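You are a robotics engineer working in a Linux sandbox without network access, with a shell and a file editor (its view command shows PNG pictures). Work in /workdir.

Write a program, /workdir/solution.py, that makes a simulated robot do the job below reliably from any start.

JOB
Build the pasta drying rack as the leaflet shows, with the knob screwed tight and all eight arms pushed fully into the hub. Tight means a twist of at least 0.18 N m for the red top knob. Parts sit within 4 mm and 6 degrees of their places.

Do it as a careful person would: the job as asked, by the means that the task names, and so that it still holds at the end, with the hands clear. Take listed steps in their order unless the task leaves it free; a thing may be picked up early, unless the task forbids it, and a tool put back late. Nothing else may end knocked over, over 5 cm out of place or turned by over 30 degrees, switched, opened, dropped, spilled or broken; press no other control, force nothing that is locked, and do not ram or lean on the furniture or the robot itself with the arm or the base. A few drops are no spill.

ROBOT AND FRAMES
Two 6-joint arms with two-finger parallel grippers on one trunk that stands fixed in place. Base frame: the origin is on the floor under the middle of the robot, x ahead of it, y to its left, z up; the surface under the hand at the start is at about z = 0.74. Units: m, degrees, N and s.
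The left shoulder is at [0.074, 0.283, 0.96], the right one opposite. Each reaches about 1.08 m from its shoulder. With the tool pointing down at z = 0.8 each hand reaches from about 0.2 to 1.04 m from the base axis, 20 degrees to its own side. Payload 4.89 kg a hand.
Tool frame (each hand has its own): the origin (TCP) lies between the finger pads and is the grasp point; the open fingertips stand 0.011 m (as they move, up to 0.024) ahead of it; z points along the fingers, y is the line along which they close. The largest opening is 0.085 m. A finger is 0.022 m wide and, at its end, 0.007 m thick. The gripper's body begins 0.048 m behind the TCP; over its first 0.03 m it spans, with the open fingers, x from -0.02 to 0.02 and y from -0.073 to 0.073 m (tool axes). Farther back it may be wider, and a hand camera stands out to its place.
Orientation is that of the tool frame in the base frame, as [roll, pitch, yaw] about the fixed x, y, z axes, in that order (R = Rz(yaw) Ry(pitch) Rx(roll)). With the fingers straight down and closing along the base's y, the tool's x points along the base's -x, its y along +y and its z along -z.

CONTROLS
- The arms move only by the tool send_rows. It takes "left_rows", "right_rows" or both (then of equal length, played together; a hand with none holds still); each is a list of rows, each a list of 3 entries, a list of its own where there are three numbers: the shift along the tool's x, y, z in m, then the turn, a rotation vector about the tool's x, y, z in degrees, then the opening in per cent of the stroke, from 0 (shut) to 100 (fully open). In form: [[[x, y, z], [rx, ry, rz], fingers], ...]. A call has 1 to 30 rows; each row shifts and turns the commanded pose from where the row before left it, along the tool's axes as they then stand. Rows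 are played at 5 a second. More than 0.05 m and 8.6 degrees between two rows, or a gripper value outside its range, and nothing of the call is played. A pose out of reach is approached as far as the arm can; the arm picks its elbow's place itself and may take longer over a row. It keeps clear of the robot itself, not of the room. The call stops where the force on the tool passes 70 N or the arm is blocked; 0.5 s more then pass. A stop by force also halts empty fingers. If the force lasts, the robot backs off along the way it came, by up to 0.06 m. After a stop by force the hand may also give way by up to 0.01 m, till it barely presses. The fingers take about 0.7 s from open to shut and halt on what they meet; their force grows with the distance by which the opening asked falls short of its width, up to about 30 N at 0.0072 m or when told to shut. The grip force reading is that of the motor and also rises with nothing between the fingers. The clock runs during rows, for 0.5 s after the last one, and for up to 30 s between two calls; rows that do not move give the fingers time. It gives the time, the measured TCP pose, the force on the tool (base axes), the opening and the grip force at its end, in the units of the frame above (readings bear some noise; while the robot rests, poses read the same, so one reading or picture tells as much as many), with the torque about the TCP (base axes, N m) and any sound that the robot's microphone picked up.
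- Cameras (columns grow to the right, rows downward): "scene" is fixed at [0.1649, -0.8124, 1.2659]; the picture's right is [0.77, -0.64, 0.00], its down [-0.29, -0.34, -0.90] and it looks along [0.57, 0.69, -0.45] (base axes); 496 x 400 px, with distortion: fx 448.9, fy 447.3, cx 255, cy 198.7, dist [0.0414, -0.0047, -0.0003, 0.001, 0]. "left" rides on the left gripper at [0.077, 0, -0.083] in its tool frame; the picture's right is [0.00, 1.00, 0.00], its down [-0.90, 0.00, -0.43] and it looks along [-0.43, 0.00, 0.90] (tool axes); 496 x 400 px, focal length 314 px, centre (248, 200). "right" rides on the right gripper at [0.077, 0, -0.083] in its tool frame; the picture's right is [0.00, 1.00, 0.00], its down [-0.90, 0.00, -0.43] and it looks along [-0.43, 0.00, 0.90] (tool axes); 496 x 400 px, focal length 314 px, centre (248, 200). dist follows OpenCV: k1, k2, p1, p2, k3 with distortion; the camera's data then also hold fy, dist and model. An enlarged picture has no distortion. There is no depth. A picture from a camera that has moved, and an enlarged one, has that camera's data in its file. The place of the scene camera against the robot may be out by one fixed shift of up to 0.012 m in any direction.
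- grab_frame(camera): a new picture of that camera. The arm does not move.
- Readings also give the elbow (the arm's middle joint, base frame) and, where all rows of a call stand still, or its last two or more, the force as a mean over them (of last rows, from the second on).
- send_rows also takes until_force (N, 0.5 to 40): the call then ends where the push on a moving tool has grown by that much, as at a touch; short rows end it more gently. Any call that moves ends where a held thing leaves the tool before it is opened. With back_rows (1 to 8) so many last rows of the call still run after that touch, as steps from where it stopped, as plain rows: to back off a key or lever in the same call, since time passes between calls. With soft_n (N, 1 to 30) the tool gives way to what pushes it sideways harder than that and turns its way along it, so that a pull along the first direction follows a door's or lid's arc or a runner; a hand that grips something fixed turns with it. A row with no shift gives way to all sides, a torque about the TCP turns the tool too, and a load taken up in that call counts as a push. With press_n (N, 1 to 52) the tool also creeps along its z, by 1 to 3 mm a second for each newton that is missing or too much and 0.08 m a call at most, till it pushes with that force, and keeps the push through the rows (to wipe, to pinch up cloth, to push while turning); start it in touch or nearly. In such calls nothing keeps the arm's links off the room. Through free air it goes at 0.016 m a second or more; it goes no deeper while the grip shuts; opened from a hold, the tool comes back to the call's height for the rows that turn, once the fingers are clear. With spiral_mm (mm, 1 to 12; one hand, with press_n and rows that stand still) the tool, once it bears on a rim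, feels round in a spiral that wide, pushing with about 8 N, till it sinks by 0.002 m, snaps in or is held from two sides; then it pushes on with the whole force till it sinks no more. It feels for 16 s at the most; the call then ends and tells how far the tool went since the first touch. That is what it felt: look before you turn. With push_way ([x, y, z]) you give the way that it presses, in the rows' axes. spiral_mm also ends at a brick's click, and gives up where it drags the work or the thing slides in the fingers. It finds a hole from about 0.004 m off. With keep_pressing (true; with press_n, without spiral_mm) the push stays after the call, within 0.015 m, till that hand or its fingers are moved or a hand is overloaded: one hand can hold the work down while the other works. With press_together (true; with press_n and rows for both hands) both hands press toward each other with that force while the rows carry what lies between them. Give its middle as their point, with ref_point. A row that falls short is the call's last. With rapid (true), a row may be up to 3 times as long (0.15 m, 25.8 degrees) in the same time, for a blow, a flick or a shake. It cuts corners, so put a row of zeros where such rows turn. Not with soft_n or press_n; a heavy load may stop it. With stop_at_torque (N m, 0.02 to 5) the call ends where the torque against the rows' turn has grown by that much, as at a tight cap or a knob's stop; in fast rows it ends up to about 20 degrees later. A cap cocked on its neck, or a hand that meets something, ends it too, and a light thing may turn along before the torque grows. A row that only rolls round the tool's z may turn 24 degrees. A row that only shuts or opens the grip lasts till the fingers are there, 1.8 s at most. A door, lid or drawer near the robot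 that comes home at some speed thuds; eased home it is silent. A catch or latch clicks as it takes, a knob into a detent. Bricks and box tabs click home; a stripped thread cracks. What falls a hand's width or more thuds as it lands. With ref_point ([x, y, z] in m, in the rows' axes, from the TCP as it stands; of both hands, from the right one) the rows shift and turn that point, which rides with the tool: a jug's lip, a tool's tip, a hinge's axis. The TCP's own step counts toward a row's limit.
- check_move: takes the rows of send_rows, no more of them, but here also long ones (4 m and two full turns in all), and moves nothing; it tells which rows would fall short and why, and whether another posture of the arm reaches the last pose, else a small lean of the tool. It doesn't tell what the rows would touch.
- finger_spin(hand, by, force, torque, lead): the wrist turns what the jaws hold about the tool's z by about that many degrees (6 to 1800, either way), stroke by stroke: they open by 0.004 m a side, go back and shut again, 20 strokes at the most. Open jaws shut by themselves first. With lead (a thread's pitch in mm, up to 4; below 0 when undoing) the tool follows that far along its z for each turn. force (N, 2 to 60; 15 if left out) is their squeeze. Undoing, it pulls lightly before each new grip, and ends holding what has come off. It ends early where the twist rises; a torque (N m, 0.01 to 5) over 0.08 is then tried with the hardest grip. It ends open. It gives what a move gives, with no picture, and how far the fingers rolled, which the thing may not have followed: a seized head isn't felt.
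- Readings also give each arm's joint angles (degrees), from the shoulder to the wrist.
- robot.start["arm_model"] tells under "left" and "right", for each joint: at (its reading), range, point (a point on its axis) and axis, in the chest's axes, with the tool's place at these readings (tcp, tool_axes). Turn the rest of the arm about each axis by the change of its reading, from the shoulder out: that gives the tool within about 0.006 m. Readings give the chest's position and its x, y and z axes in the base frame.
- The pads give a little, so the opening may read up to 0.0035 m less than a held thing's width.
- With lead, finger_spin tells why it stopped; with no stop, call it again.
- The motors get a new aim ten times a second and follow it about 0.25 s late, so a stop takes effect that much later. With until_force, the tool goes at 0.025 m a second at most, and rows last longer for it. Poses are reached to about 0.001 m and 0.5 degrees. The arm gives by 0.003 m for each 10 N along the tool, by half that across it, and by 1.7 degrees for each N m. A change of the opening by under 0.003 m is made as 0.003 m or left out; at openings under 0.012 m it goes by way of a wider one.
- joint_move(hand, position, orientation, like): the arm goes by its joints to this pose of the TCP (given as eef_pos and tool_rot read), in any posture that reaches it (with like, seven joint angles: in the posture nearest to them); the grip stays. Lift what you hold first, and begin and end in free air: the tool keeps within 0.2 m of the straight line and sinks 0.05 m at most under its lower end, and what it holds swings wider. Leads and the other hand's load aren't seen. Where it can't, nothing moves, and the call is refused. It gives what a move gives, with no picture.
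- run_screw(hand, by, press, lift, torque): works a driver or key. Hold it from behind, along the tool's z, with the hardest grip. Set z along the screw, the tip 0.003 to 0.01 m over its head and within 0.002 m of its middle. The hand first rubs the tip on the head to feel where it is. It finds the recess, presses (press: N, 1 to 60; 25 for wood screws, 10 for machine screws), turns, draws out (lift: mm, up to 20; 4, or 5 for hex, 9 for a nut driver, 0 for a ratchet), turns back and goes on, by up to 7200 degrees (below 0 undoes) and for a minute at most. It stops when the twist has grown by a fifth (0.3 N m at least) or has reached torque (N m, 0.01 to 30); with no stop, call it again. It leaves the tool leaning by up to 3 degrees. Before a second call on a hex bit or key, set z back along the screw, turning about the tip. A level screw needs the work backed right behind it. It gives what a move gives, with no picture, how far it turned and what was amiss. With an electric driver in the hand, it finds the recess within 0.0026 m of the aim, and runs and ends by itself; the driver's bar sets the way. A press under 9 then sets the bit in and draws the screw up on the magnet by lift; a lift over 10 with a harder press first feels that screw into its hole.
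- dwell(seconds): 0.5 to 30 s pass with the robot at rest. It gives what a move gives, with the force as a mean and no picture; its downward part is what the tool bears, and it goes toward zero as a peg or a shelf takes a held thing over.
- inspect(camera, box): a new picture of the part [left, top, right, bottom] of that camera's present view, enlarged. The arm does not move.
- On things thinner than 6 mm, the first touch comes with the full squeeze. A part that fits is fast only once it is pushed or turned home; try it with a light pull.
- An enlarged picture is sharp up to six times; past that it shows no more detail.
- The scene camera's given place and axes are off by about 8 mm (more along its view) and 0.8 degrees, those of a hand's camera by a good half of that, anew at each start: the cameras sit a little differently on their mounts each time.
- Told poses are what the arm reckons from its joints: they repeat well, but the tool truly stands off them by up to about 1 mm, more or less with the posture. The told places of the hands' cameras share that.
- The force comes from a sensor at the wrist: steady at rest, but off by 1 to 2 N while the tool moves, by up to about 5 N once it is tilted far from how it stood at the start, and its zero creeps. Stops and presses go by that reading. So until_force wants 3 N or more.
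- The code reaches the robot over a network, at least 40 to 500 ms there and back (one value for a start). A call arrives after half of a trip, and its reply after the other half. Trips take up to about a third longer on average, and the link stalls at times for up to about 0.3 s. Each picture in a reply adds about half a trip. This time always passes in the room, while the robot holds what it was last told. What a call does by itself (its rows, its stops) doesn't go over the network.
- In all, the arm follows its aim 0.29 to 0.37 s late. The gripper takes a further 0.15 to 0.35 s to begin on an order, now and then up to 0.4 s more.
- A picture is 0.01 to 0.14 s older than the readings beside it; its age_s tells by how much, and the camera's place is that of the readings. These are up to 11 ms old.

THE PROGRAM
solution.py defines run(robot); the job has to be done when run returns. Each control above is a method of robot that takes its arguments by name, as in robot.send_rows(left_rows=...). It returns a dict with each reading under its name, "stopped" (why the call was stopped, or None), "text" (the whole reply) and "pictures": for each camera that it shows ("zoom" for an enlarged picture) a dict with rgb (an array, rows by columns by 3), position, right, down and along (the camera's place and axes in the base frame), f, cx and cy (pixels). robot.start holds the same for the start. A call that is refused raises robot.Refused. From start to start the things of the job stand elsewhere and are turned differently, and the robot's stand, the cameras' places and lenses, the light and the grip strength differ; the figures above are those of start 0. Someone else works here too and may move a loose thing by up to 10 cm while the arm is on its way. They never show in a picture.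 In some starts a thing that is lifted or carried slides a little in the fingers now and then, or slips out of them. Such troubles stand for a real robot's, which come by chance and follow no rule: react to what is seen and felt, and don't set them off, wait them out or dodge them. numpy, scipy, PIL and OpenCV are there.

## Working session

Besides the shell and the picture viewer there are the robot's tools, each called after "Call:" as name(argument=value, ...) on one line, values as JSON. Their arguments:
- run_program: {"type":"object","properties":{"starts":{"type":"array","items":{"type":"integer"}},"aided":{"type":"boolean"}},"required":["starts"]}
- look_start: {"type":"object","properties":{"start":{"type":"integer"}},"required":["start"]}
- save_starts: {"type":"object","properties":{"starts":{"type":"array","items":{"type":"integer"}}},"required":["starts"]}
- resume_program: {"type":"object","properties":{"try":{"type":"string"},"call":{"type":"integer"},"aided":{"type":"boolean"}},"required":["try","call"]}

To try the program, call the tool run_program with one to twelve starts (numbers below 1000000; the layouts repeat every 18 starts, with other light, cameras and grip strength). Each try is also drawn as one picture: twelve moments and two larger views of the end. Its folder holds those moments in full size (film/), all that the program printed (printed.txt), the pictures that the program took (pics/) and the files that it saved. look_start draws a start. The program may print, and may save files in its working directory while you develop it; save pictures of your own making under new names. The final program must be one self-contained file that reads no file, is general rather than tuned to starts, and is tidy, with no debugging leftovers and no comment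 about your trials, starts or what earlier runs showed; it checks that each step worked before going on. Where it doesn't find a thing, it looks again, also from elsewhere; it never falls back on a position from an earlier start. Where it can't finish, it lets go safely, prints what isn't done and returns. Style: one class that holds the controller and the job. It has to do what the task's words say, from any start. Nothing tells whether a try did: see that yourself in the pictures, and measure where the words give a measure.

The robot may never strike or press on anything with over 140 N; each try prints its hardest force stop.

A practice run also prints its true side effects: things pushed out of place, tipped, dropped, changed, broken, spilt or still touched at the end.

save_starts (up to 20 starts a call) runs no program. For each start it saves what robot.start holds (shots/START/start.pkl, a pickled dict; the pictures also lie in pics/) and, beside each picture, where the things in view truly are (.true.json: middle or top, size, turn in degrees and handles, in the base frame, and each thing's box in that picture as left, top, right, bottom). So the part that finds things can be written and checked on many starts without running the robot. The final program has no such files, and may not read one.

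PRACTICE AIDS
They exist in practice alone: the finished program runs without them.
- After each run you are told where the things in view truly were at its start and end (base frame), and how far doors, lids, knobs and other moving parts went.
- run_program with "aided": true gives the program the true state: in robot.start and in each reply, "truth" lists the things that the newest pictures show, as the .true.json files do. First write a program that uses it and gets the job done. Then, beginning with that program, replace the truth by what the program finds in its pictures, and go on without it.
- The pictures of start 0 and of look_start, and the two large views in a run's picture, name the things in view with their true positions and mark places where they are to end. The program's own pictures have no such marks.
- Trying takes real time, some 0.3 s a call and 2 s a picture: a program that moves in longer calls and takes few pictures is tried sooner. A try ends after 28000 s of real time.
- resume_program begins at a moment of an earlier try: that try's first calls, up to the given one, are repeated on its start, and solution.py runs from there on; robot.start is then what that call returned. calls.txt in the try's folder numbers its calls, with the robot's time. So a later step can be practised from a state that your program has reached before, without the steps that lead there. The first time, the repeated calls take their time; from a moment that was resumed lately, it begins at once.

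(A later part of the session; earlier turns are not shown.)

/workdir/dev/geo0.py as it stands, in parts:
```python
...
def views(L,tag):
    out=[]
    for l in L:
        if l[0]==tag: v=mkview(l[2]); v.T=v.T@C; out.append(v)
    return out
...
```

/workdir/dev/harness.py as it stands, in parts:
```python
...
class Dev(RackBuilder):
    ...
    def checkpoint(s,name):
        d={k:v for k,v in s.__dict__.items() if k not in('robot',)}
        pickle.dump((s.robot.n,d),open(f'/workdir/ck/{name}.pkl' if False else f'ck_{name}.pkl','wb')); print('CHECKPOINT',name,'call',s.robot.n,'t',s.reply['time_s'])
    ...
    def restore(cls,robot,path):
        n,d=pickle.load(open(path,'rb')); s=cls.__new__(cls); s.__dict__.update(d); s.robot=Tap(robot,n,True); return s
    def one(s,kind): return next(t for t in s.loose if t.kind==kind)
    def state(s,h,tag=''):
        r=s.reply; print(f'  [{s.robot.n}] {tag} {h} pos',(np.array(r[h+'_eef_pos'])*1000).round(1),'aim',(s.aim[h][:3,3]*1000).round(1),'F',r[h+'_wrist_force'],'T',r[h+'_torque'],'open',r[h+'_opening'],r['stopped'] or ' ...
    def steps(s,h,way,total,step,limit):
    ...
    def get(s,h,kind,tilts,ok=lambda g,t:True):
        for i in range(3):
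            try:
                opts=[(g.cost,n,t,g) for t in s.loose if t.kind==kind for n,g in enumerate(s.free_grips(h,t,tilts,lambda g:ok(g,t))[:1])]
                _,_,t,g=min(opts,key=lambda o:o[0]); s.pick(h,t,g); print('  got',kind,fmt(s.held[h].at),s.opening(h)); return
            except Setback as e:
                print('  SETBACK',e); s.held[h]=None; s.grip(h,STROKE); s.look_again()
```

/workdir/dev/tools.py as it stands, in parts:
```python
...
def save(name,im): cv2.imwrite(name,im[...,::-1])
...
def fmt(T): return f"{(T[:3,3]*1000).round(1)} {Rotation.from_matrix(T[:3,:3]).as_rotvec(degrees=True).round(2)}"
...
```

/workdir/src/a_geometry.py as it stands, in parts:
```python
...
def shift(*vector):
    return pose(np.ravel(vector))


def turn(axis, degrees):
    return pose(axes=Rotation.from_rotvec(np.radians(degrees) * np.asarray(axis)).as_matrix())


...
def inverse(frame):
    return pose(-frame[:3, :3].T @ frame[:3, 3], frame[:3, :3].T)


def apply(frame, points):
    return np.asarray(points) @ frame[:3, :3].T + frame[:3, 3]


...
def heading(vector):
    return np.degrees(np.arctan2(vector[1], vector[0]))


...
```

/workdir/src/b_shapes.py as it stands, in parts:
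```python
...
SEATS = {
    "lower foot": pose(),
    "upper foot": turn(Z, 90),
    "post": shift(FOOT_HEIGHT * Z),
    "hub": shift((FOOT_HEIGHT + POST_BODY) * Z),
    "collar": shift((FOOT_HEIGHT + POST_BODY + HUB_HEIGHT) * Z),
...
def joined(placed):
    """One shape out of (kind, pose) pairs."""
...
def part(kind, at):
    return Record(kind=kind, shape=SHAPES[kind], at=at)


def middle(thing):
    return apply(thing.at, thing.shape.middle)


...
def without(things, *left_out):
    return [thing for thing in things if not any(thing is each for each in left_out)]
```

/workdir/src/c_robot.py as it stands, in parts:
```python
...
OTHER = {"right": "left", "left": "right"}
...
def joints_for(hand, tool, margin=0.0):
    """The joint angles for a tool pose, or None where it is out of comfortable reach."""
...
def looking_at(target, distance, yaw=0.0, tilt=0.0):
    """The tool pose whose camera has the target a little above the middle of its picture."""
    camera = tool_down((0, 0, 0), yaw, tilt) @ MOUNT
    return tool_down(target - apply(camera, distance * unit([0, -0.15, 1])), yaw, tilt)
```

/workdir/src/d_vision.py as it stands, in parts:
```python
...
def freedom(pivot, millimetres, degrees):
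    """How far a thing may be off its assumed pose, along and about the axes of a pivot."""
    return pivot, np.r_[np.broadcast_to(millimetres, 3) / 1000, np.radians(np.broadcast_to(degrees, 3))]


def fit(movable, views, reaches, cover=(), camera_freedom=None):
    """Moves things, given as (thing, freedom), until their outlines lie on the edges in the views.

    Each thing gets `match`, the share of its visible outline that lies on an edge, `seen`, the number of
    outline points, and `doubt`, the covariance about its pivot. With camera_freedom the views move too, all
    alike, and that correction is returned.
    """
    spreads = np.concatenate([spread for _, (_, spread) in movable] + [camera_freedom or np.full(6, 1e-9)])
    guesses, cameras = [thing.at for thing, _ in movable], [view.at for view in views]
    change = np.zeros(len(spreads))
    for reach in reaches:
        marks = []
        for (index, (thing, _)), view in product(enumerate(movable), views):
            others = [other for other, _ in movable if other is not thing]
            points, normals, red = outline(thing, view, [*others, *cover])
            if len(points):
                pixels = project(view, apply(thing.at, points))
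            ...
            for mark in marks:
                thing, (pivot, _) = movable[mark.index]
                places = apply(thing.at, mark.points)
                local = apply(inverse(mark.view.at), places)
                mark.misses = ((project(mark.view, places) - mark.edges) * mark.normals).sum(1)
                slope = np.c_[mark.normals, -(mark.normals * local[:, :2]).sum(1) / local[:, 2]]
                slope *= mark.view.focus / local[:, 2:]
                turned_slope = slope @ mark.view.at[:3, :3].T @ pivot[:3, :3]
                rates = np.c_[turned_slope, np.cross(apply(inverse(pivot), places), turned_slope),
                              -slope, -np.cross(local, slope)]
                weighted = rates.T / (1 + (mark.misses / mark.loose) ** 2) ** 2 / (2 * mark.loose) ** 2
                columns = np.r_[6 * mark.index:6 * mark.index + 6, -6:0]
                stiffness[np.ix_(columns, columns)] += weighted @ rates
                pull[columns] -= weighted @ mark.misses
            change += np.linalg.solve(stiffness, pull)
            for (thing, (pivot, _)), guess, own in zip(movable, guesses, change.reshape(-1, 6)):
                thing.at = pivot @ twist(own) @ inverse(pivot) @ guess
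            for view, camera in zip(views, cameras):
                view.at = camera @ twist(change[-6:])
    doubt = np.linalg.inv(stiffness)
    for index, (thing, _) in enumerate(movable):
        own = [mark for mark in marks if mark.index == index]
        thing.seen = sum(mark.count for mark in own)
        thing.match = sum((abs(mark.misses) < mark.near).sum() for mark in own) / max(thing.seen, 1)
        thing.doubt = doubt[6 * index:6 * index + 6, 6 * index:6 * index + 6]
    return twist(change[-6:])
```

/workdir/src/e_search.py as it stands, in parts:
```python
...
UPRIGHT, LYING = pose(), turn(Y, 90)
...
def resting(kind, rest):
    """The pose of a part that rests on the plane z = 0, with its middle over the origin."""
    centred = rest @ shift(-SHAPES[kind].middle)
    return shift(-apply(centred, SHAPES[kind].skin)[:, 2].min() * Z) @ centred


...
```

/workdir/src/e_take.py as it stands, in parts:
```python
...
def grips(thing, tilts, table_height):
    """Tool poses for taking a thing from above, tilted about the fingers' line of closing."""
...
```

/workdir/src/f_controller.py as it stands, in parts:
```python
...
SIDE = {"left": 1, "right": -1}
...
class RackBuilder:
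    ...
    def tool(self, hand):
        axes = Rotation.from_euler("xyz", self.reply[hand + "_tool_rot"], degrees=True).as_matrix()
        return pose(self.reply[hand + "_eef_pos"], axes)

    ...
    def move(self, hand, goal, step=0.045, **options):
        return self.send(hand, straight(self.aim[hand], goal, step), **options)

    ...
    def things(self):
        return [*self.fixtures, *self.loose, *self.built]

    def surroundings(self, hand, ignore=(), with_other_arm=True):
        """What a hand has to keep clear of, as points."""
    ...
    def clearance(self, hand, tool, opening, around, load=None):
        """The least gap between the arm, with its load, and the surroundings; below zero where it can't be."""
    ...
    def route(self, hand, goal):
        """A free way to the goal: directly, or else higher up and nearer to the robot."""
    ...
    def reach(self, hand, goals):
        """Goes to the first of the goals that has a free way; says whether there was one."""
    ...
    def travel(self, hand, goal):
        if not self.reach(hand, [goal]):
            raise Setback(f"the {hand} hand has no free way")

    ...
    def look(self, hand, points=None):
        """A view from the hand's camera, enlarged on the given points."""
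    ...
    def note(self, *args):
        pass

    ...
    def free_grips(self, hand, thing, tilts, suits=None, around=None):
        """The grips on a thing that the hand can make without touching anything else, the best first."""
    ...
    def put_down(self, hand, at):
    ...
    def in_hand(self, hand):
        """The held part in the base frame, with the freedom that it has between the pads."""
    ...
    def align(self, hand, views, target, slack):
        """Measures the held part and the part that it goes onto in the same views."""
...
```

```bash
cd /workdir && cat src/f_controller.py
```

```text
# ---------------------------------------------------------------- the controller and the job

TABLE_HEIGHT = 0.74
SIDE = {"left": 1, "right": -1}
PARKED = {"left": tool_down((0.42, 0.36, 1.10)), "right": tool_down((0.42, -0.46, 1.10))}
SURVEY = {"left": (0.38, 0.09), "right": (-0.48, -0.19)}


class Setback(Exception):
    """A step did not go as planned."""


class RackBuilder:
    def __init__(self, robot):
        self.robot, self.reply = robot, robot.start
        self.aim = {hand: self.tool(hand) for hand in SIDE}
        self.asked = dict.fromkeys(SIDE, STROKE)
        self.held = dict.fromkeys(SIDE)
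        self.lens = robot.start["pictures"]
        self.gain = {hand: colour_gain(self.lens[hand]["rgb"]) for hand in SIDE}
        self.mount_error = dict.fromkeys(SIDE, pose())
        self.table = Record(height=TABLE_HEIGHT, inside=None)
        self.wall = np.zeros((0, 3))
        self.fixtures, self.loose, self.built = [], [], []
        self.site = None

    # ------------------------------------------------------------ moving

    def tool(self, hand):
        axes = Rotation.from_euler("xyz", self.reply[hand + "_tool_rot"], degrees=True).as_matrix()
        return pose(self.reply[hand + "_eef_pos"], axes)

    def opening(self, hand):
        return self.reply[hand + "_opening"]

    def send(self, hand, poses, **options):
        """Plays the poses as rows; says whether the robot stopped on the way."""
        for first in range(0, len(poses), 30):
            rows, last = [], self.aim[hand]
            for each in poses[first:first + 30]:
                rows.append([apply(inverse(last), each[:3, 3]).tolist(), rotation_vector(last, each).tolist(),
                             100 * self.asked[hand] / STROKE])
                last = each
            self.reply = self.robot.send_rows(**{hand + "_rows": rows}, **options)
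            tool = self.tool(hand)
            short = length(tool[:3, 3] - last[:3, 3]) > 0.004 or length(rotation_vector(tool, last)) > 3
            self.aim[hand] = tool if self.reply["stopped"] or short or "press_n" in options else last
            if self.reply["stopped"]:
                return True
        return False

    def move(self, hand, goal, step=0.045, **options):
        return self.send(hand, straight(self.aim[hand], goal, step), **options)

    def grip(self, hand, opening):
        self.asked[hand] = min(opening, STROKE)
        self.send(hand, [self.aim[hand]])

    def things(self):
        return [*self.fixtures, *self.loose, *self.built]

    def surroundings(self, hand, ignore=(), with_other_arm=True):
        """What a hand has to keep clear of, as points."""
        points = [skin(thing) for thing in without(self.things(), *ignore)]
        points.append(self.wall)
        if with_other_arm:
            other = OTHER[hand]
            points.append(arm_points(other, self.aim[other], self.opening(other)))
            if self.held[other]:
                points.append(apply(self.aim[other], skin(self.held[other])))
        return cKDTree(np.vstack(points))

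    def clearance(self, hand, tool, opening, around, load=None):
        """The least gap between the arm, with its load, and the surroundings; below zero where it can't be."""
        joints = joints_for(hand, tool, -2)
        if joints is None:
            return -1.0
        centres, radii = link_balls(hand, joints)
        gaps = [(around.query(centres, distance_upper_bound=0.12)[0] - radii).min(),
                (centres[:, 2] - radii).min() - self.table.height]
        near = around.data[length(around.data - apply(tool, (0.01, 0, -0.065))) < 0.16]
        if len(near):
            gaps.append(hand_gaps(tool, opening, near).min())
        if load:
            points = apply(tool, skin(load)[::11])
            gaps += [around.query(points, distance_upper_bound=0.06)[0].min() - 0.003,
                     points[:, 2].min() - self.table.height]
        return min(gaps)

    def route(self, hand, goal):
        """A free way to the goal: directly, or else higher up and nearer to the robot."""
        start, around = self.aim[hand], self.surroundings(hand)
        opening, load = max(self.asked[hand], self.opening(hand)), self.held[hand]

        def gap(tool):
            return self.clearance(hand, tool, opening, around, load)

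        def detour(tool, height, inward):
            back = unit((apply(MIRROR[hand], SHOULDER) - tool[:3, 3]) * (1, 1, 0))
            return shift(max(self.table.height + height - tool[2, 3], 0) * Z + inward * back) @ tool

        needed = min(0.02, 0.8 * gap(start), 0.8 * gap(goal))
        if gap(goal) <= 0:
            return None
        for (early, late), height in product(((0, 0), (0.12, 0), (0, 0.12), (0.15, 0.15), (0.3, 0.3)),
                                             (0, 0.14, 0.22, 0.3, 0.38, 0.46, 0.56)):
            up, over = detour(start, height, early), detour(goal, height, late)
            ends = joints_for(hand, up, -2), joints_for(hand, over)
            if ends[0] is None or ends[1] is None:
                continue
            poses = straight(start, up) if not np.allclose(start, up) else []
            poses += by_joints(hand, *ends) + (straight(over, goal) if not np.allclose(over, goal) else [])
            if all(gap(each) >= needed for each in poses):
                return poses
        return None

    def reach(self, hand, goals):
        """Goes to the first of the goals that has a free way; says whether there was one."""
        for goal in goals:
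            poses = self.route(hand, goal)
            if poses:
                if self.send(hand, poses):
                    raise Setback(f"the {hand} hand was stopped on its way: {self.reply['stopped']}")
                return True
        return False

    def travel(self, hand, goal):
        if not self.reach(hand, [goal]):
            raise Setback(f"the {hand} hand has no free way")

    def park(self, hand):
        if not np.allclose(self.aim[hand], PARKED[hand], atol=0.01):
            self.travel(hand, PARKED[hand])

    # ------------------------------------------------------------ looking

    def look(self, hand, points=None):
        """A view from the hand's camera, enlarged on the given points."""
        if points is None:
            picture = self.robot.grab_frame(camera=hand)["pictures"][hand]
        else:
            whole = self.lens[hand]
            size = np.array(whole["rgb"].shape[1::-1])
            camera = Record(at=self.aim[hand] @ MOUNT @ self.mount_error[hand], focus=whole["f"],
                            centre=np.array([whole["cx"], whole["cy"]]))
            pixels = np.clip(project(camera, points), 0, size)
            half = size / 2 * np.clip(((np.ptp(pixels, axis=0) + 40) / size).max(), 0.3, 1)
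            centre = np.clip((pixels.min(0) + pixels.max(0)) / 2, half, size - half)
            box = np.r_[centre - half, centre + half].round().astype(int).tolist()
            picture = self.robot.inspect(camera=hand, box=box)["pictures"]["zoom"]
        view = make_view(picture, self.gain[hand], self.mount_error[hand], self.opening(hand))
        other = OTHER[hand]
        view.cover.append(Record(shape=hand_shape(self.opening(other)), at=self.aim[other]))
        return view

    def overview(self, hand):
        """Views of the hand's half of the table from above."""
        self.park(OTHER[hand])
        views = []
        for y in SURVEY[hand]:
            self.travel(hand, tool_down((0.67, y, self.table.height + 0.4), tilt=15))
            views.append(self.look(hand))
        return views

    def calibrate(self, hand, views):
        """Finds how the hand's camera sits on its mount, by looking at the parts from several sides."""
        marks = []
        for view in views:
            wanted = {"post": 1, "lower foot": 1, "upper foot": 1, "hub": 1, "knob": 1, "arm": 8}
            marks += [mark for mark in search([view], self.table, wanted, [*self.fixtures, *marks], least_rise=15)
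                      if mark.match > 0.8 and mark.seen > 20]
        if len(marks) < 2:
            raise Setback(f"the {hand} camera sees too few parts")
        for mark in marks:
            mark.at = shift((self.table.height - skin(mark)[:, 2].min()) * Z) @ mark.at
        places = np.array([middle(mark) for mark in marks])
        crowding = np.exp(-(length(places[:, None] - places) / 0.15) ** 2).sum(1)
        target = places[(crowding - 12 * length(places[:, :2] - (0.66, 0.2 * SIDE[hand]))).argmax()]
        for distance, yaw, tilt in ((0.26, 100, 40), (0.32, 0, -15), (0.2, 0, 15), (0.26, -100, 40)):
            if self.reach(hand, [looking_at(target, distance, yaw, tilt - less) for less in (0, 15, 30)]):
                views.append(self.look(hand))
        for reaches in ((0.016, 0.012, 0.008, 0.005, 0.003), (0.003, 0.0015, 0.0008, 0.0005)):
            error = fit([(mark, lying_freedom(mark, 10, least_rise=2)) for mark in marks], views, reaches,
                        camera_freedom=[0.008] * 3 + [0.015] * 3)
            self.mount_error[hand] = self.mount_error[hand] @ error
            marks = [mark for mark in marks if mark.match > 0.6]
            if len(marks) < 2:
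                raise Setback(f"the {hand} camera's views do not agree")
        return marks

    def map_room(self, views, height):
        """Finds the table, the leaflet on it and the wall along its left edge."""
        self.table = find_table(views, height)
        edge = GRID[self.table.inside > 0][:, 1].max()
        self.wall = np.array([(x, edge, z) for x in np.arange(0.1, 1.3, 0.015) for z in np.arange(0.7, 1.5, 0.015)])
        leaflet = find_leaflet(views, self.table)
        self.fixtures = [leaflet] if leaflet else []

    def take_stock(self):
        """Calibrates both cameras and finds all that is on the table."""
        views, heights = [], []
        for hand in SIDE:
            own = self.overview(hand)
            views += own
            self.map_room(views, self.table.height)
            heights += [skin(mark)[:, 2].min() for mark in self.calibrate(hand, own)]
        self.map_room(views, np.percentile(heights, 35))
        found = search(views, self.table, dict(KIT, tray=1, block=1), self.fixtures)
        self.fixtures += [thing for thing in found if thing.kind not in KIT]
        self.loose = [thing for thing in found if thing.kind in KIT]

    def look_again(self):
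        """Finds the loose parts afresh."""
        views = [view for hand in SIDE for view in self.overview(hand)]
        wanted = {kind: count - sum(thing.kind == kind for thing in self.built) for kind, count in KIT.items()}
        self.loose = search(views, self.table, wanted, [*self.fixtures, *self.built])

    def confirm(self, hand, thing, close=False):
        """Measures a loose thing afresh from where the hand is; says whether it is still there."""
        view, cover = self.look(hand, skin(thing)), without(self.things(), thing)
        if close:
            seen = part(thing.kind, thing.at)
            fit([(seen, lying_freedom(seen, 2, 1))], [view], (0.003, 0.0015, 0.0006), cover)
        else:
            seen = best_reading(thing, [view], cover)
        self.note("confirm", view, seen)
        if seen.match < 0.6 or seen.seen < 20:
            return False
        thing.at = seen.at
        return True

    def note(self, *args):
        pass

    # ------------------------------------------------------------ picking up and putting down

    def free_grips(self, hand, thing, tilts, suits=None, around=None):
        """The grips on a thing that the hand can make without touching anything else, the best first."""
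        around = around or self.surroundings(hand, [thing], with_other_arm=False)
        free = []
        for grip in grips(thing, tilts, self.table.height):
            ends = [joints_for(hand, grip.tool @ shift(-back * Z), 2) for back in (0, LOOK_BACK)]
            if ends[0] is None or ends[1] is None or (suits and not suits(grip)):
                continue
            for spare in (0.024, 0.016, 0.009):
                grip.opening = min(grip.width + spare, STROKE)
                gap = min(self.clearance(hand, grip.tool @ shift(-back * Z), grip.opening, around)
                          for back in (0, 0.03, 0.07, LOOK_BACK))
                if gap > 0.003 or (gap > 0.001 and spare < 0.01):
                    grip.cost += 60 * (0.024 - spare) + 100 * max(0.012 - gap, 0) + abs(ends[0][5]) / 400
                    free.append(grip)
                    break
        return sorted(free, key=lambda grip: grip.cost)

    def pick(self, hand, thing, grip):
        """Looks at a thing from close by, takes it and lifts it."""
        self.asked[hand] = grip.opening
        self.travel(hand, grip.tool @ shift(-LOOK_BACK * Z))
        if not self.confirm(hand, thing):
            raise Setback(f"the {thing.kind} is no longer where it was")
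        tool = min((each.tool for each in grips(thing, [grip.tilt], self.table.height)),
                   key=lambda each: length(each[:3, 3] - grip.tool[:3, 3]) + length(rotation_vector(each, grip.tool)) / 500)
        self.move(hand, tool @ shift(-0.04 * Z))
        self.move(hand, tool, until_force=6)
        if length(self.aim[hand][:3, 3] - tool[:3, 3]) > 0.004 or not self.confirm(hand, thing, close=True):
            self.move(hand, tool @ shift(-LOOK_BACK * Z))
            raise Setback(f"the {thing.kind} is not between the fingers")
        self.grip(hand, 0)
        self.loose = without(self.loose, thing)
        self.held[hand] = Record(kind=thing.kind, shape=thing.shape, at=inverse(self.aim[hand]) @ thing.at,
                                 width=grip.width)
        self.move(hand, shift(0.05 * Z) @ self.aim[hand], step=0.02)
        self.check_hold(hand)

    def check_hold(self, hand):
        held = self.held[hand]
        if not -0.005 < self.opening(hand) - held.width < 0.004:
            raise Setback(f"the {held.kind} is not in the fingers as it should be")

    def let_go(self, hand, spare=0.014, back=0.06):
        """Opens the fingers and draws them back; gives the thing that they held."""
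        held, self.held[hand] = self.held[hand], None
        thing = part(held.kind, self.aim[hand] @ held.at)
        self.grip(hand, held.width + spare)
        self.move(hand, self.aim[hand] @ shift(-back * Z))
        return thing

    def put_down(self, hand, at):
        tool = at @ inverse(self.held[hand].at)
        self.travel(hand, shift(0.05 * Z) @ tool)
        self.check_hold(hand)
        self.move(hand, shift(0.015 * Z) @ tool)
        self.move(hand, shift(-0.0005 * Z) @ tool, until_force=4)
        self.loose.append(self.let_go(hand))
        return self.loose[-1]

    # ------------------------------------------------------------ putting parts together

    def in_hand(self, hand):
        """The held part in the base frame, with the freedom that it has between the pads."""
        held, tool = self.held[hand], self.aim[hand]
        axis = held.at[:3, 2] if held.kind in ("arm", "post") else X
        x = unit(axis * (1, 0, 1))
        pivot = tool @ pose((0, 0, 0.015), np.c_[x, Y, np.cross(x, Y)])
        roll = {"post": 10, "arm": 0.01}.get(held.kind, 1)
        return part(held.kind, tool @ held.at), freedom(pivot, (5, 1.5, 4), (roll, 5, 1))

    def align(self, hand, views, target, slack):
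        """Measures the held part and the part that it goes onto in the same views."""
        thing, loose = self.in_hand(hand)
        fit([(thing, loose), (target, slack)], views, (0.005, 0.003, 0.0015, 0.0008, 0.0004), without(self.things(), target))
        self.note("align", views[-1], thing, target)
        self.held[hand].at = inverse(self.aim[hand]) @ thing.at
        return thing
```

```bash
cd /workdir && cat dev/mk.sh dev/lib.py dev/tools.py dev/harness.py dev/x3.py dev/mont.py dev/t_search.py
```

```text
#!/bin/bash
# usage: dev/mk.sh [experiment.py]
cd /workdir
if [ -n "$1" ]; then cat src/*.py > solution.py; echo >> solution.py; cat dev/tools.py dev/harness.py "$@" >> solution.py; else cat src/*.py > solution.py; fi
python3 -m py_compile solution.py && wc -l solution.py
import glob
for _f in sorted(glob.glob('/workdir/src/*.py'))+['/workdir/dev/tools.py']:
    exec(compile(open(_f).read(),_f,'exec'),globals())
# ---- development helpers (never part of the final program)
import pickle
NAMES={'lower rack foot':'lower foot','upper rack foot':'upper foot','turned rack post':'post','red rack hub':'hub','wooden collar':'collar','drying arm':'arm','red top knob':'knob'}
def from_truth(truth):
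    out=[]
    for t in truth:
        k=NAMES.get(t['name'])
        if not k: continue
        c=np.array(t['centre'],float); y=t['yaw']
        if k=='upper foot': R=turn(Z,y+90); m=0.014
        elif k=='post': R=turn(Z,y)@turn(Y,90); m=0.1126
        elif k=='arm': R=turn(Z,y)@turn(Y,90); m=0.07
        else: R=turn(Z,y); m=SHAPES[k].middle[2]
        out.append(part(k,shift(c)@R@shift(0,0,-m)))
    return out
def overlay(view,things,k=2,cover=(),hand=False):
    im=cv2.resize(view.rgb.clip(0,255).astype(np.uint8),None,fx=k,fy=k,interpolation=cv2.INTER_CUBIC)
    for t in things:
        P,N,red=outline(t,view,[o for o in list(things)+list(cover) if o is not t])
        for u in project(view,apply(t.at,P))*k-.5: cv2.circle(im,(int(round(u[0])),int(round(u[1]))),1,(0,255,255),-1)
    if hand:
        for c in view.cover:
            for s in c.shape.solids[:6]:
                h=cv2.convexHull((project(view,apply(c.at,s.corners))*k).astype(np.int32)); cv2.polylines(im,[h],True,(255,255,0),1)
    return im
def save(name,im): cv2.imwrite(name,im[...,::-1])
def grid(ims,cols):
    h=max(i.shape[0] for i in ims); w=max(i.shape[1] for i in ims); out=np.zeros((h*-(-len(ims)//cols),w*cols,3),np.uint8)
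    for n,i in enumerate(ims): out[n//cols*h:n//cols*h+i.shape[0],n%cols*w:n%cols*w+i.shape[1]]=i
    return out
def fmt(T): return f"{(T[:3,3]*1000).round(1)} {Rotation.from_matrix(T[:3,:3]).as_rotvec(degrees=True).round(2)}"
np.set_printoptions(suppress=True,linewidth=200)
class Tap:
    """Counts calls and keeps pictures (development only)."""
    def __init__(s,robot,n=0,verbose=False): s._r=robot; s.start=robot.start; s.Refused=robot.Refused; s.n=n; s.pics=[]; s.verbose=verbose; s.truth=robot.start.get('truth')
    def __getattr__(s,name):
        f=getattr(s._r,name)
        def call(**k):
            r=f(**k); s.n+=1
            if r.get('truth'): s.truth=r['truth']
            if name in('grab_frame','inspect'):
                s.pics.append((s.n,k['camera'],r['pictures']['zoom' if name=='inspect' else k['camera']]))
            elif s.verbose and (r.get('stopped') or set(k)-{'left_rows','right_rows'}):
                print(f'[{s.n}]',name,{a:b for a,b in k.items() if not a.endswith('_rows')},brief(r))
            return r
        return call
def brief(r):
    t=[l for l in r['text'].split('\n') if l.strip() and not l.startswith(('left_','right_','chest','time_s','left joints','right joints'))]
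    return f"t={r.get('time_s')} "+' | '.join(t)[:400]
class Dev(RackBuilder):
    shots=0
    def note(s,name,view,*things):
        s.shots+=1
        print(f'  [{s.robot.n}] {name}',' '.join(f'{t.kind}:{t.match:.2f}/{t.seen}' for t in things if hasattr(t,'match')))
        save(f'v{s.robot.n:03d}_{name}.jpg',overlay(view,things,2,cover=[t for t in s.things() if not any(length(middle(t)-middle(u))<0.01 for u in things)]))
    def checkpoint(s,name):
        d={k:v for k,v in s.__dict__.items() if k not in('robot',)}
        pickle.dump((s.robot.n,d),open(f'/workdir/ck/{name}.pkl' if False else f'ck_{name}.pkl','wb')); print('CHECKPOINT',name,'call',s.robot.n,'t',s.reply['time_s'])
    @classmethod
    def restore(cls,robot,path):
        n,d=pickle.load(open(path,'rb')); s=cls.__new__(cls); s.__dict__.update(d); s.robot=Tap(robot,n,True); return s
    def one(s,kind): return next(t for t in s.loose if t.kind==kind)
    def state(s,h,tag=''):
        r=s.reply; print(f'  [{s.robot.n}] {tag} {h} pos',(np.array(r[h+'_eef_pos'])*1000).round(1),'aim',(s.aim[h][:3,3]*1000).round(1),'F',r[h+'_wrist_force'],'T',r[h+'_torque'],'open',r[h+'_opening'],r['stopped'] or '')
    def steps(s,h,way,total,step,limit):
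        a=s.aim[h]; p0=None; out=[]
        for d in np.arange(step,total+1e-6,step):
            s.send(h,[shift(np.asarray(way)*d)@a]*3); r=s.reply
            f=np.array(r.get(h+'_mean force',r[h+'_wrist_force'])); p=(np.array(r[h+'_eef_pos'])-a[:3,3])@way
            snd=[l for l in r['text'].split('\n') if 'sound' in l or 'click' in l or 'heard' in l]
            out.append(f"{d*1000:.0f}:{p*1000:.1f}:{-f@way:.0f}/{length(f-(f@way)*np.asarray(way)):.0f}"+(str(snd) if snd else ''))
            if -f@way>limit or r['stopped']: break
        print('  steps aim:pos:F/side',' '.join(out))
    def get(s,h,kind,tilts,ok=lambda g,t:True):
        for i in range(3):
            try:
                opts=[(g.cost,n,t,g) for t in s.loose if t.kind==kind for n,g in enumerate(s.free_grips(h,t,tilts,lambda g:ok(g,t))[:1])]
                _,_,t,g=min(opts,key=lambda o:o[0]); s.pick(h,t,g); print('  got',kind,fmt(s.held[h].at),s.opening(h)); return
            except Setback as e:
                print('  SETBACK',e); s.held[h]=None; s.grip(h,STROKE); s.look_again()
def run(robot):
    b=Dev.restore(robot,'/workdir/runs/011_start0/ck_site.pkl'); h='right'
    low=b.one('lower foot'); b.loose=without(b.loose,low); b.built=[low]
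    b.get(h,'upper foot',[0],lambda g,t:(inverse(g.tool)@t.at)[0,3]>0.03)
    held=b.held[h]; print(fmt(held.at))
    opts=[low.at@turn(Z,a) for a in (90,-90)]; opts.sort(key=lambda o:abs((joints_for(h,o@inverse(held.at),-30))[5]))
    seat=inverse(low.at)@opts[0]
    b.travel(h,shift(0.045*Z)@low.at@seat@inverse(held.at))
    for i in range(2):
        v=b.look(h); old=low.at
        t=b.align(h,[v],low,freedom(low.at,(3,3,1),(0.3,0.3,2))); print('held',fmt(held.at),'low',fmt(low.at),(np.sqrt(np.diag(t.doubt))*[1e3,1e3,1e3,57,57,57]).round(2))
        b.move(h,shift(0.035*Z)@low.at@seat@inverse(held.at))
    b.checkpoint('hover2')
    b.steps(h,-Z,0.046,0.002,25); b.state(h)
    b.built.append(b.let_go(h,back=0.1)); up=b.built[-1]
    v=b.look(h); fit([(up,freedom(up.at,4,3)),(low,freedom(low.at,(3,3,1),(0.3,0.3,2)))],[v],(0.004,0.002,0.001,0.0005)); b.note('after',v,up,low); print(fmt(inverse(low.at)@up.at))
    b.checkpoint('feet')
import sys,glob
from PIL import Image,ImageDraw
def mont(fs,out,cols=4,scale=1):
    ims=[Image.open(f).convert('RGB') for f in fs]
    w,h=int(496*scale),int(400*scale)
    cols=min(cols,len(ims))
    W=Image.new('RGB',(w*cols,h*((len(ims)+cols-1)//cols)))
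    for i,(f,im) in enumerate(zip(fs,ims)):
        k=min(w/im.width,h/im.height)
        im=im.resize((int(im.width*k),int(im.height*k)),Image.LANCZOS)
        ImageDraw.Draw(im).text((3,3),f.split('/')[-1],fill=(255,255,0))
        W.paste(im,(w*(i%cols),h*(i//cols)))
    W.save(out)
if __name__=='__main__':
    cols=int(sys.argv[1]); scale=float(sys.argv[2])
    mont(sys.argv[3:],'/workdir/m.png',cols,scale)
import sys,time,glob; sys.path.insert(0,'/workdir/dev')
from lib import *
def truths(s):
    d=sorted(glob.glob(f'/workdir/runs/00[67]_start{s%18}'))[0]; T={}
    for l in pickle.load(open(d+'/log.pkl','rb')):
        for q in l[4]:
            if not any(k[0]==q['name'] and length(np.subtract(k[1],q['centre']))<0.004 for k in T): T[q['name'],tuple(q['centre'])]=q
    return list(T.values())
def load(s):
    pics,gain,me=pickle.load(open(f'/workdir/runs/009_start{s}/log.pkl','rb'))
    A={h:[make_view(p,gain[h],me[h],0.085) for n,hh,p in pics if hh==h] for h in gain}
    return A
if __name__=='__main__':
  ims=[]
  for s in map(int,sys.argv[1:]):
    A=load(s); V=A['left'][:2]+A['right'][:2]; t=time.time()
    table=find_table(V,0.74); leaf=find_leaflet(V,table)
    F=search(V,table,dict.fromkeys(RESTS,1)|{'arm':8},[leaf])
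    out=[]; E=[]
    for q in truths(s):
        k=NAMES.get(q['name'])
        if not k:
            c=apply(leaf.at,[0.0965,0,0]); out.append(f"leaf {((c-q['centre'])[:2]*1000).round()} {heading(leaf.at[:3,0]):.0f}/{q['yaw']}"); continue
        c=[(length(middle(f)[:2]-q['centre'][:2]),f) for f in F if f.kind.split()[-1]==k.split()[-1]]
        e,f=min(c,key=lambda a:a[0]) if c else (9,None)
        if e>0.010: out.append(f'MISS {k} {q["centre"]}')
        elif f.kind!=k: out.append('swap')
        elif k!='post': E.append(middle(f)-q['centre'])
    print(s,f'{time.time()-t:.1f}s',len(F),(abs(np.array(E)).max(0)*1000).round(1),out,' '.join(f'{f.kind[0]}{f.match:.2f}/{f.score:.1f}' for f in F if (f.match<0.8 or f.score<0.3) and f.kind in KIT),[round(float(f.notch_up),2) for f in F if f.kind in FEET])
    im=np.zeros(GRID.shape[:2]+(3,),np.float32); best=np.full(GRID.shape[:2],9.)
    for v in V:
        o=from_above(v,0.75); c=abs(GRID[...,1]-v.at[1,3])+9*(~o.any(2)); m=c<best; im[m]=o[m]; best[m]=c[m]
    im=im.clip(0,255).astype(np.uint8); im[abs(table.inside)<0.004]=(255,0,255)
    for f in F+[leaf]:
        for so in f.shape.solids:
            h=cv2.convexHull(np.array(cells(apply(f.at,so.corners)))[::-1].T.astype(np.int32).copy()); cv2.polylines(im,[h],True,(0,255,255) if f.kind!='upper foot' else (0,0,255),1)
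    im=im[::-1,::-1][50:310,30:-20].copy(); cv2.putText(im,str(s),(5,25),0,0.9,(255,255,0),2); ims.append(im)
  save('m.png',grid(ims,3))
```

```bash
cd /workdir && ls runs | head -50 && ls runs/013_start0 runs/013_start0/film runs/013_start0/pics | head -80 && ls *.png
```

```text
002_start0
003_start0
004_start0
005_start0
006_start0
006_start1
006_start2
006_start3
006_start4
006_start5
006_start6
006_start7
006_start8
007_start10
007_start11
007_start12
007_start13
007_start14
007_start15
007_start16
007_start17
007_start9
008_start0
009_start0
009_start17
009_start19
009_start21
009_start22
009_start23
009_start25
009_start27
009_start29
009_start31
010_start0
011_start0
012_start0
013_start0
runs/013_start0:
calls.txt
ck_feet.pkl
ck_hover2.pkl
film
film.png
pics
printed.txt
solution.py
v074_confirm.jpg
v077_confirm.jpg
v091_confirm.jpg
v094_confirm.jpg
v098_align.jpg
v100_align.jpg
v127_after.jpg

runs/013_start0/film:
00_127s.png
01_135s.png
02_143s.png
03_143s.png
04_152s.png
05_161s.png
06_170s.png
07_180s.png
08_190s.png
09_190s.png
10_201s.png
11_206s.png

runs/013_start0/pics:
093_zoom.json
093_zoom.png
097_zoom.json
097_zoom.png
103_left.json
103_left.png
105_left.json
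105_left.png
108_right.json
108_right.png
111_right.json
111_right.png
113_zoom.json
113_zoom.png
117_zoom.json
117_zoom.png
122_right.json
122_right.png
124_right.json
124_right.png
154_right.json
154_right.png
m.png
m1.png
m2.png
m_left.png
m_right.png
m_scene.png
```

View /workdir/start0/pics/000_scene.png

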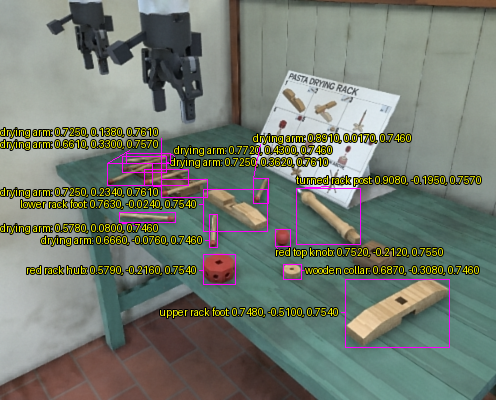

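```bash
cd /workdir && cat >> dev/lib.py <<'EOF'
exec(compile(open('/workdir/dev/harness.py').read(),'harness','exec'),globals())
def offline(path):
    return Dev.restore(Record(start={},Refused=Exception),path)
EOF
cat > /tmp/a.py <<'EOF'
import sys; sys.path.insert(0,'/workdir/dev')
from lib import *
b=offline('/workdir/runs/013_start0/ck_feet.pkl')
p=b.one('post'); print(fmt(p.at), heading(p.at[:3,2])); low=b.built[0]; print(fmt(low.at))
for h in SIDE:
  for g in b.free_grips(h,p,[0,20,35,45],lambda g:(inverse(g.tool)@p.at)[0,2]<0):
    at=inverse(g.tool)@p.at
    ok=[a for a in range(-180,180,10) if b.clearance(h,low.at@SEATS['post']@turn(Z,a)@inverse(at),0.024,b.surroundings(h,with_other_arm=False))>0.01]
    print(h,g.tilt,round(apply(inverse(p.at),g.point)[2],3),round(g.cost,2),[round(heading((low.at@turn(Z,a)@inverse(at))[:3,2])) for a in ok])
EOF
python3 /tmp/a.py
```

```text
[ 873.1 -302.6  755.4] [-54.82  77.77  56.88] 71.85254941698545
[ 679.9 -138.8  739.6] [ 0.52  0.79 87.63]
right 0 0.11 0.16 []
right 0 0.135 0.41 []
right 0 0.085 0.42 []
right 0 0.06 0.67 []
```

```bash
cd /workdir && cat > /tmp/a.py <<'EOF'
import sys; sys.path.insert(0,'/workdir/dev')
from lib import *
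b=offline('/workdir/runs/013_start0/ck_feet.pkl')
p=b.one('post'); low=b.built[0]; h='right'
for t in b.things(): print(t.kind,middle(t).round(3))
ar=b.surroundings(h,[p],with_other_arm=False)
for g in grips(p,[0,20,35],0.74):
    at=inverse(g.tool)@p.at
    if at[0,2]>0: continue
    ok=[a for a in range(-180,180,10) if b.clearance(h,low.at@SEATS['post']@turn(Z,a)@inverse(at),0.024,ar)>0.01]
    js=[joints_for(h,g.tool@shift(-k*Z),-20) for k in (0,0.11)]
    print(h,g.tilt,round(apply(inverse(p.at),g.point)[2],3),[None if j is None else j.round() for j in js],round(b.clearance(h,g.tool,0.04,ar),3),[round(heading((low.at@turn(Z,a)@inverse(at))[:3,2])) for a in ok])
EOF
python3 /tmp/a.py
```

```text
leaflet [1.005 0.015 0.739]
tray [0.731 0.251 0.749]
block [ 0.852 -0.39   0.754]
post [ 0.906 -0.203  0.755]
hub [ 0.58  -0.37   0.754]
knob [ 0.66  -0.419  0.754]
arm [0.891 0.016 0.745]
arm [0.578 0.08  0.746]
arm [0.771 0.431 0.746]
arm [0.66  0.331 0.757]
arm [0.724 0.363 0.761]
arm [0.724 0.234 0.76 ]
arm [0.724 0.138 0.76 ]
collar [ 0.688 -0.308  0.746]
lower foot [ 0.68  -0.139  0.754]
upper foot [ 0.68  -0.139  0.755]
right 0 0.06 [array([  3.,  62.,  50., 112.,  90., -69.]), array([  3.,  57.,  45., 101.,  90., -69.])] 0.069 []
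right 20 0.06 [array([  8.,  71.,  32.,  94., 108., -63.]), None] 0.054 [-94, -84, -74, -64, -54, -44, -34, -24, -4, 16, 26, 36, 46, 56, 66, 76, 86, 96, 106, 116, 126, 136, 146, -104]
right 35 0.06 [None, None] -1.0 [-94, -84, -74, -64, -54, -44, -34, -24, -14, -4, 6, 16, 26, 36, 46, 57, 67, 77, 87, 97, 107, 117, 127, 137, 147, 156, 166, -124, -114, -104]
right 0 0.085 [array([  4.,  65.,  45., 110.,  90., -68.]), array([  4.,  59.,  40.,  99.,  90., -68.])] 0.048 []
right 20 0.085 [array([  9.,  75.,  23.,  89., 108., -61.]), None] 0.036 [-94, -84, -74, -64, -54, -44, -34, -24, -14, -4, 6, 16, 26, 36, 46, 56, 66, 76, 86, 96, 106, 116, 126, 136, 146, -104]
right 35 0.085 [None, None] -1.0 [-94, -84, -74, -64, -54, -44, -34, -24, -14, -4, 6, 16, 26, 36, 46, 57, 67, 77, 87, 97, 107, 117, 127, 137, 147, 156, 166, -124, -114, -104]
right 0 0.11 [array([  6.,  67.,  40., 107.,  90., -66.]), array([  6.,  62.,  34.,  96.,  90., -66.])] 0.032 []
right 20 0.11 [array([ 11.,  83.,   7.,  80., 107., -60.]), None] -1.0 [-94, -84, -74, -64, -54, -44, -34, -24, -14, -4, 6, 16, 26, 36, 46, 56, 66, 76, 86, 96, 106, 116, 126, 136, 146, -104]
right 35 0.11 [None, None] -1.0 [-94, -84, -74, -64, -54, -44, -34, -24, -14, -4, 6, 16, 26, 36, 46, 57, 67, 77, 87, 97, 107, 117, 127, 137, 147, 156, 166, -114, -104]
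right 0 0.135 [array([  7.,  70.,  34., 104.,  90., -64.]), array([  7.,  66.,  27.,  92.,  90., -65.])] 0.026 []
right 20 0.135 [None, None] -1.0 [-94, -84, -74, -64, -54, -44, -34, -24, -14, -4, 6, 16, 26, 36, 46, 56, 66, 76, 86, 96, 106, 116, 126, 136, 146, -104]
right 35 0.135 [None, None] -1.0 [-94, -84, -74, -64, -54, -44, -34, -24, -14, -4, 6, 16, 26, 36, 46, 57, 67, 77, 87, 97, 107, 117, 127, 137, 147, 156, -114, -104]
right 0 0.158 [array([  9.,  74.,  27., 101.,  90., -63.]), array([  9.,  71.,  17.,  88.,  90., -63.])] 0.021 [-34, -24, -14, -4, 6, 16, 26, 36, 46]
right 20 0.158 [None, None] -1.0 [-94, -84, -74, -64, -54, -44, -34, -24, -14, -4, 6, 16, 26, 36, 46, 56, 66, 76, 86, 96, 106, 116, 126, 136, 146]
right 35 0.158 [None, None] -1.0 [-94, -84, -74, -64, -54, -44, -34, -24, -14, -4, 6, 16, 26, 36, 46, 57, 67, 77, 87, 97, 107, 117, 127, 137, 147, 156, -114, -104]
```

```bash
cd /workdir && cat > dev/lib.py <<'EOF'
import glob
open('/tmp/all_src.py','w').write(''.join(open(f).read() for f in sorted(glob.glob('/workdir/src/*.py'))+['/workdir/dev/tools.py','/workdir/dev/harness.py']))
exec(compile(open('/tmp/all_src.py').read(),'/tmp/all_src.py','exec'),globals())
def offline(path):
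    return Dev.restore(Record(start={},Refused=Exception),path)
EOF
python3 - <<'EOF'
import re
p='/workdir/src/d_vision.py'; s=open(p).read()
s=s.replace('''def fit(movable, views, reaches, cover=(), camera_freedom=None):''','''def fit(movable, views, reaches, cover=(), adrift=(), drift=(1e-6, 1e-6)):''')
s=s.replace('''    outline points, and `doubt`, the covariance about its pivot. With camera_freedom the views move too, all
    alike, and that correction is returned.''','''    outline points, and `doubt`, the covariance about its pivot. The views that are adrift move too, all
    alike, by about the drift (mm, degrees), and that correction is returned.''')
s=s.replace('''    spreads = np.concatenate([spread for _, (_, spread) in movable] + [camera_freedom or np.full(6, 1e-9)])
    guesses, cameras = [thing.at for thing, _ in movable], [view.at for view in views]''','''    spreads = np.concatenate([spread for _, (_, spread) in movable] + [freedom(None, *drift)[1]])
    guesses, cameras = [thing.at for thing, _ in movable], [view.at for view in adrift]''')
s=s.replace('''                rates = np.c_[turned_slope, np.cross(apply(inverse(pivot), places), turned_slope),
                              -slope, -np.cross(local, slope)]''','''                rates = np.c_[turned_slope, np.cross(apply(inverse(pivot), places), turned_slope),
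                              -np.c_[slope, np.cross(local, slope)] * any(mark.view is view for view in adrift)]''')
s=s.replace('''            for view, camera in zip(views, cameras):''','''            for view, camera in zip(adrift, cameras):''')
open(p,'w').write(s)
p='/workdir/src/f_controller.py'; s=open(p).read()
s=s.replace('''camera_freedom=[0.008] * 3 + [0.015] * 3)''','''adrift=views, drift=(8, 0.86))''')
s=s.replace('''        fit([(thing, loose), (target, slack)], views, (0.005, 0.003, 0.0015, 0.0008, 0.0004), without(self.things(), target))
        self.note("align", views[-1], thing, target)''','''        fit([(thing, loose), (target, slack)], views, (0.005, 0.003, 0.0015, 0.0008, 0.0004),
            without(self.things(), target), adrift=[view for view in views if view.hand != hand], drift=(1.2, 0.1))
        for view in views:
            self.note("align", view, thing, target)''')
s=s.replace('''        other = OTHER[hand]
        view.cover.append(''','''        view.hand, other = hand, OTHER[hand]
        view.cover.append(''')
open(p,'w').write(s)
p='/workdir/dev/harness.py'; s=open(p).read()
s=s.replace("save(f'v{s.robot.n:03d}_{name}.jpg'","save(f'v{s.robot.n:03d}_{s.shots%10}{name}.jpg'")
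open(p,'w').write(s)
EOF
cat > dev/x4.py <<'EOF'
def run(robot):
    b=Dev.restore(robot,'/workdir/runs/013_start0/ck_feet.pkl'); h='right'
    b.get(h,'post',[0])
    goal=shift(0.70,-0.52,b.table.height)@turn(Z,150)@resting('post',LYING)
    p=part('post',b.aim[h]@b.held[h].at)
    for a in (170,160,150,-170):
        goal=shift(0.74,-0.54,b.table.height+0.017)@turn(Z,a-heading(p.at[:3,2]))@shift(-middle(p))@p.at
        if b.route(h,shift(0.05*Z)@goal@inverse(b.held[h].at)): break
    print('a',a)
    b.put_down(h,goal)
    b.get(h,'post',[35],lambda g,t:(inverse(g.tool)@t.at)[0,2]<0)
    b.checkpoint('post_held')
    low=b.built[0]; held=b.held[h]
    cross=Record(kind='rack',shape=joined([(t.kind,SEATS[t.kind]) for t in b.built]),at=low.at)
    seats=[SEATS['post']@turn(Z,a) for a in (0,90,180,270)]
    seat=min(seats,key=lambda s:abs(heading((low.at@s@inverse(held.at))[:3,2])-30))
    print('heading',heading((low.at@seat@inverse(held.at))[:3,2]))
    b.travel(h,shift(0.1*Z)@low.at@seat@inverse(held.at))
    b.built=[cross]
    t,fr=b.in_hand(h); v=b.look(h,apply(t.at,[[0.03,0.03,-0.03],[-0.03,-0.03,0.04],[0,0,0.08]])); print(fmt(held.at))
    fit([(t,fr)],[v],(0.005,0.003,0.0015,0.0008,0.0004),[]); b.note('inhand',v,t); held.at=inverse(b.aim[h])@t.at; print(fmt(held.at),(np.sqrt(np.diag(t.doubt))*[1e3,1e3,1e3,57,57,57]).round(2))
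    b.move(h,shift(0.045*Z)@low.at@seat@inverse(held.at))
    spot=apply(low.at,[0,0,0.045])
    hr=heading(b.aim[h][:3,2])
    print(b.reach('left',[looking_at(spot,0.22,hr-d,tl) for d in (90,110,70) for tl in (-30,-20)]))
    for i in range(2):
        box=spot+np.array(list(product((-0.04,0.04),repeat=3)))
        vs=[b.look(h,box),b.look('left',box)]
        t=b.align(h,vs,cross,freedom(cross.at,(3,3,1),(0.3,0.3,2))); print('held',fmt(held.at),'low',fmt(cross.at),'rel',fmt(inverse(cross.at@seat)@t.at),(np.sqrt(np.diag(t.doubt))*[1e3,1e3,1e3,57,57,57]).round(2))
        b.move(h,shift(0.034*Z)@cross.at@seat@inverse(held.at))
    b.seat=seat
    b.checkpoint('post_hover')
    b.steps(h,-Z,0.046,0.002,25); b.state(h)
    vs=[b.look(h,box),b.look('left',box)]
    t=b.align(h,vs,cross,freedom(cross.at,(3,3,1),(0.3,0.3,2))); print('rel',fmt(inverse(cross.at@seat)@t.at))
    b.checkpoint('post_in')
EOF
dev/mk.sh dev/x4.py
```

```text
1189 solution.py
```

Call:
resume_program(try="013_start0", call=127)

```text
start 0: the program ran to its end; ended at 283 s after 55 calls; force stops 0; side effects: pr post is still touched; picture: runs/014_start0/film.png
truly, at the start (base frame, m): lower rack foot middle [0.763, -0.024, 0.754], turned -92.0 degrees; upper rack foot middle [0.748, -0.51, 0.754], turned 85.0 degrees; turned rack post middle [0.908, -0.195, 0.757], turned 162.0 degrees; red rack hub middle [0.579, -0.216, 0.754], turned -94.0 degrees; wooden collar middle [0.687, -0.308, 0.746], turned 136.0 degrees; drying arm middle [0.725, 0.362, 0.761], turned 180.0 degrees; drying arm middle [0.772, 0.43, 0.746], turned -23.0 degrees; drying arm middle [0.578, 0.08, 0.746], turned -52.0 degrees; drying arm middle [0.891, 0.017, 0.746], turned -143.0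 degrees; drying arm middle [0.725, 0.234, 0.761], turned 180.0 degrees; drying arm middle [0.666, -0.076, 0.746], turned -127.0 degrees; drying arm middle [0.661, 0.33, 0.757], turned -179.0 degrees; drying arm middle [0.725, 0.138, 0.761], turned 180.0 degrees; red top knob middle [0.752, -0.212, 0.755], turned 79.0 degrees
truly, at the end (base frame, m): lower rack foot middle [0.68, -0.139, 0.754], turned -91.0 degrees; upper rack foot middle [0.68, -0.139, 0.754], turned 88.0 degrees; turned rack post middle [0.679, -0.14, 0.882], turned 89.0 degrees; red rack hub middle [0.58, -0.37, 0.754], turned -94.0 degrees; wooden collar middle [0.687, -0.308, 0.746], turned 136.0 degrees; drying arm middle [0.725, 0.362, 0.761], turned 180.0 degrees; drying arm middle [0.772, 0.43, 0.746], turned -23.0 degrees; drying arm middle [0.578, 0.08, 0.746], turned -52.0 degrees; drying arm middle [0.891, 0.017, 0.746], turned -143.0 degrees; drying arm middle [0.725, 0.234, 0.761], turned 180.0 degrees; drying arm middle [0.871, 0.249, 0.746], turned -100.0 degrees; drying arm middle [0.661, 0.33, 0.757], turned -179.0 degrees; drying arm middle [0.725, 0.138, 0.761], turned 180.0 degrees; red top knob middle [0.66, -0.419, 0.755], turned 77.0 degrees; leaflet middle [1.099, 0.002, 0.873], turned -94.0 degrees
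  [129] confirm post:0.99/242
[131] send_rows {'until_force': 6} t=213.0 
  [132] confirm post:1.00/253
  got post [109.7  -0.1  13. ] [  1.39 -90.97  -1.31] 0.0248
a 170
[138] send_rows {'until_force': 4} t=227.9 
  [142] confirm post:0.96/266
[144] send_rows {'until_force': 6} t=236.6 
  [145] confirm post:0.92/280
  got post [86.9 -0.2 75.3] [  12.64 -124.21   -6.61] 0.0248
CHECKPOINT post_held call 147 t 239.5
heading 9.220836316601199
[86.9 -0.2 75.3] [  12.64 -124.21   -6.61]
  [149] inhand post:0.88/295
[86.9  1.5 77.2] [  17.35 -123.44   -9.26] [0.28 0.19 1.08 4.46 0.74 0.07]
True
  [153] align post:0.70/464 rack:1.00/444
  [153] align post:0.70/464 rack:1.00/444
held [87.6  0.8 76.8] [  16.19 -123.05   -8.84] low [ 679.6 -138.7  739.6] [ 0.04  0.16 87.61] rel [ 0.  -0.9 44.7] [-0.31  1.18  0.99] [0.2  0.12 0.39 2.53 0.24 0.07]
  [156] align post:0.71/487 rack:0.99/463
  [156] align post:0.71/487 rack:0.99/463
held [87.   0.4 76.8] [  13.84 -123.59   -7.9 ] low [ 679.7 -138.9  739.4] [-0.03  0.04 87.73] rel [ 0.4 -0.1 34.6] [-0.21 -0.23  1.96] [0.21 0.12 0.33 2.64 0.22 0.07]
CHECKPOINT post_hover call 157 t 252.7
  steps aim:pos:F/side 2:0.8:-1/2 4:2.9:-1/1 6:5.4:-1/2 8:7.2:-1/2 10:7.7:3/2 12:7.7:6/2 14:8.5:17/1 16:25.0:-2/2 18:18.3:-2/2 20:20.1:-2/2 22:21.9:-1/2 24:22.4:2/2 26:24.1:6/1 28:24.4:9/1 30:30.5:-2/2 32:31.9:-1/2 34:33.9:-1/2 36:33.9:4/2 38:34.0:8/2 40:34.2:19/4 42:44.2:16/5 44:44.4:20/5 46:46.0:20/5
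  [180]  right pos [ 665.1 -142.4  870.5] aim [ 665.5 -142.7  870.5] F [2.1, 4.7, 20.5] T [-0.17, -0.41, -0.22] open 0.0244 
  [182] align post:0.49/379 rack:0.97/532
  [182] align post:0.49/379 rack:0.97/532
rel [ -0.2   0.8 -11.6] [ 0.75  0.06 -2.54]
CHECKPOINT post_in call 182 t 283.2
```

```bash
cd /workdir && ls runs/014_start0 && python3 dev/mont.py 3 1.1 runs/014_start0/v149* runs/014_start0/v156* runs/014_start0/v182* runs/014_start0/film/11*
```

```text
calls.txt
ck_post_held.pkl
ck_post_hover.pkl
ck_post_in.pkl
film
film.png
pics
printed.txt
solution.py
v129_2confirm.jpg
v132_3confirm.jpg
v142_4confirm.jpg
v145_5confirm.jpg
v149_6inhand.jpg
v153_7align.jpg
v153_8align.jpg
v156_0align.jpg
v156_9align.jpg
v182_1align.jpg
v182_2align.jpg
```

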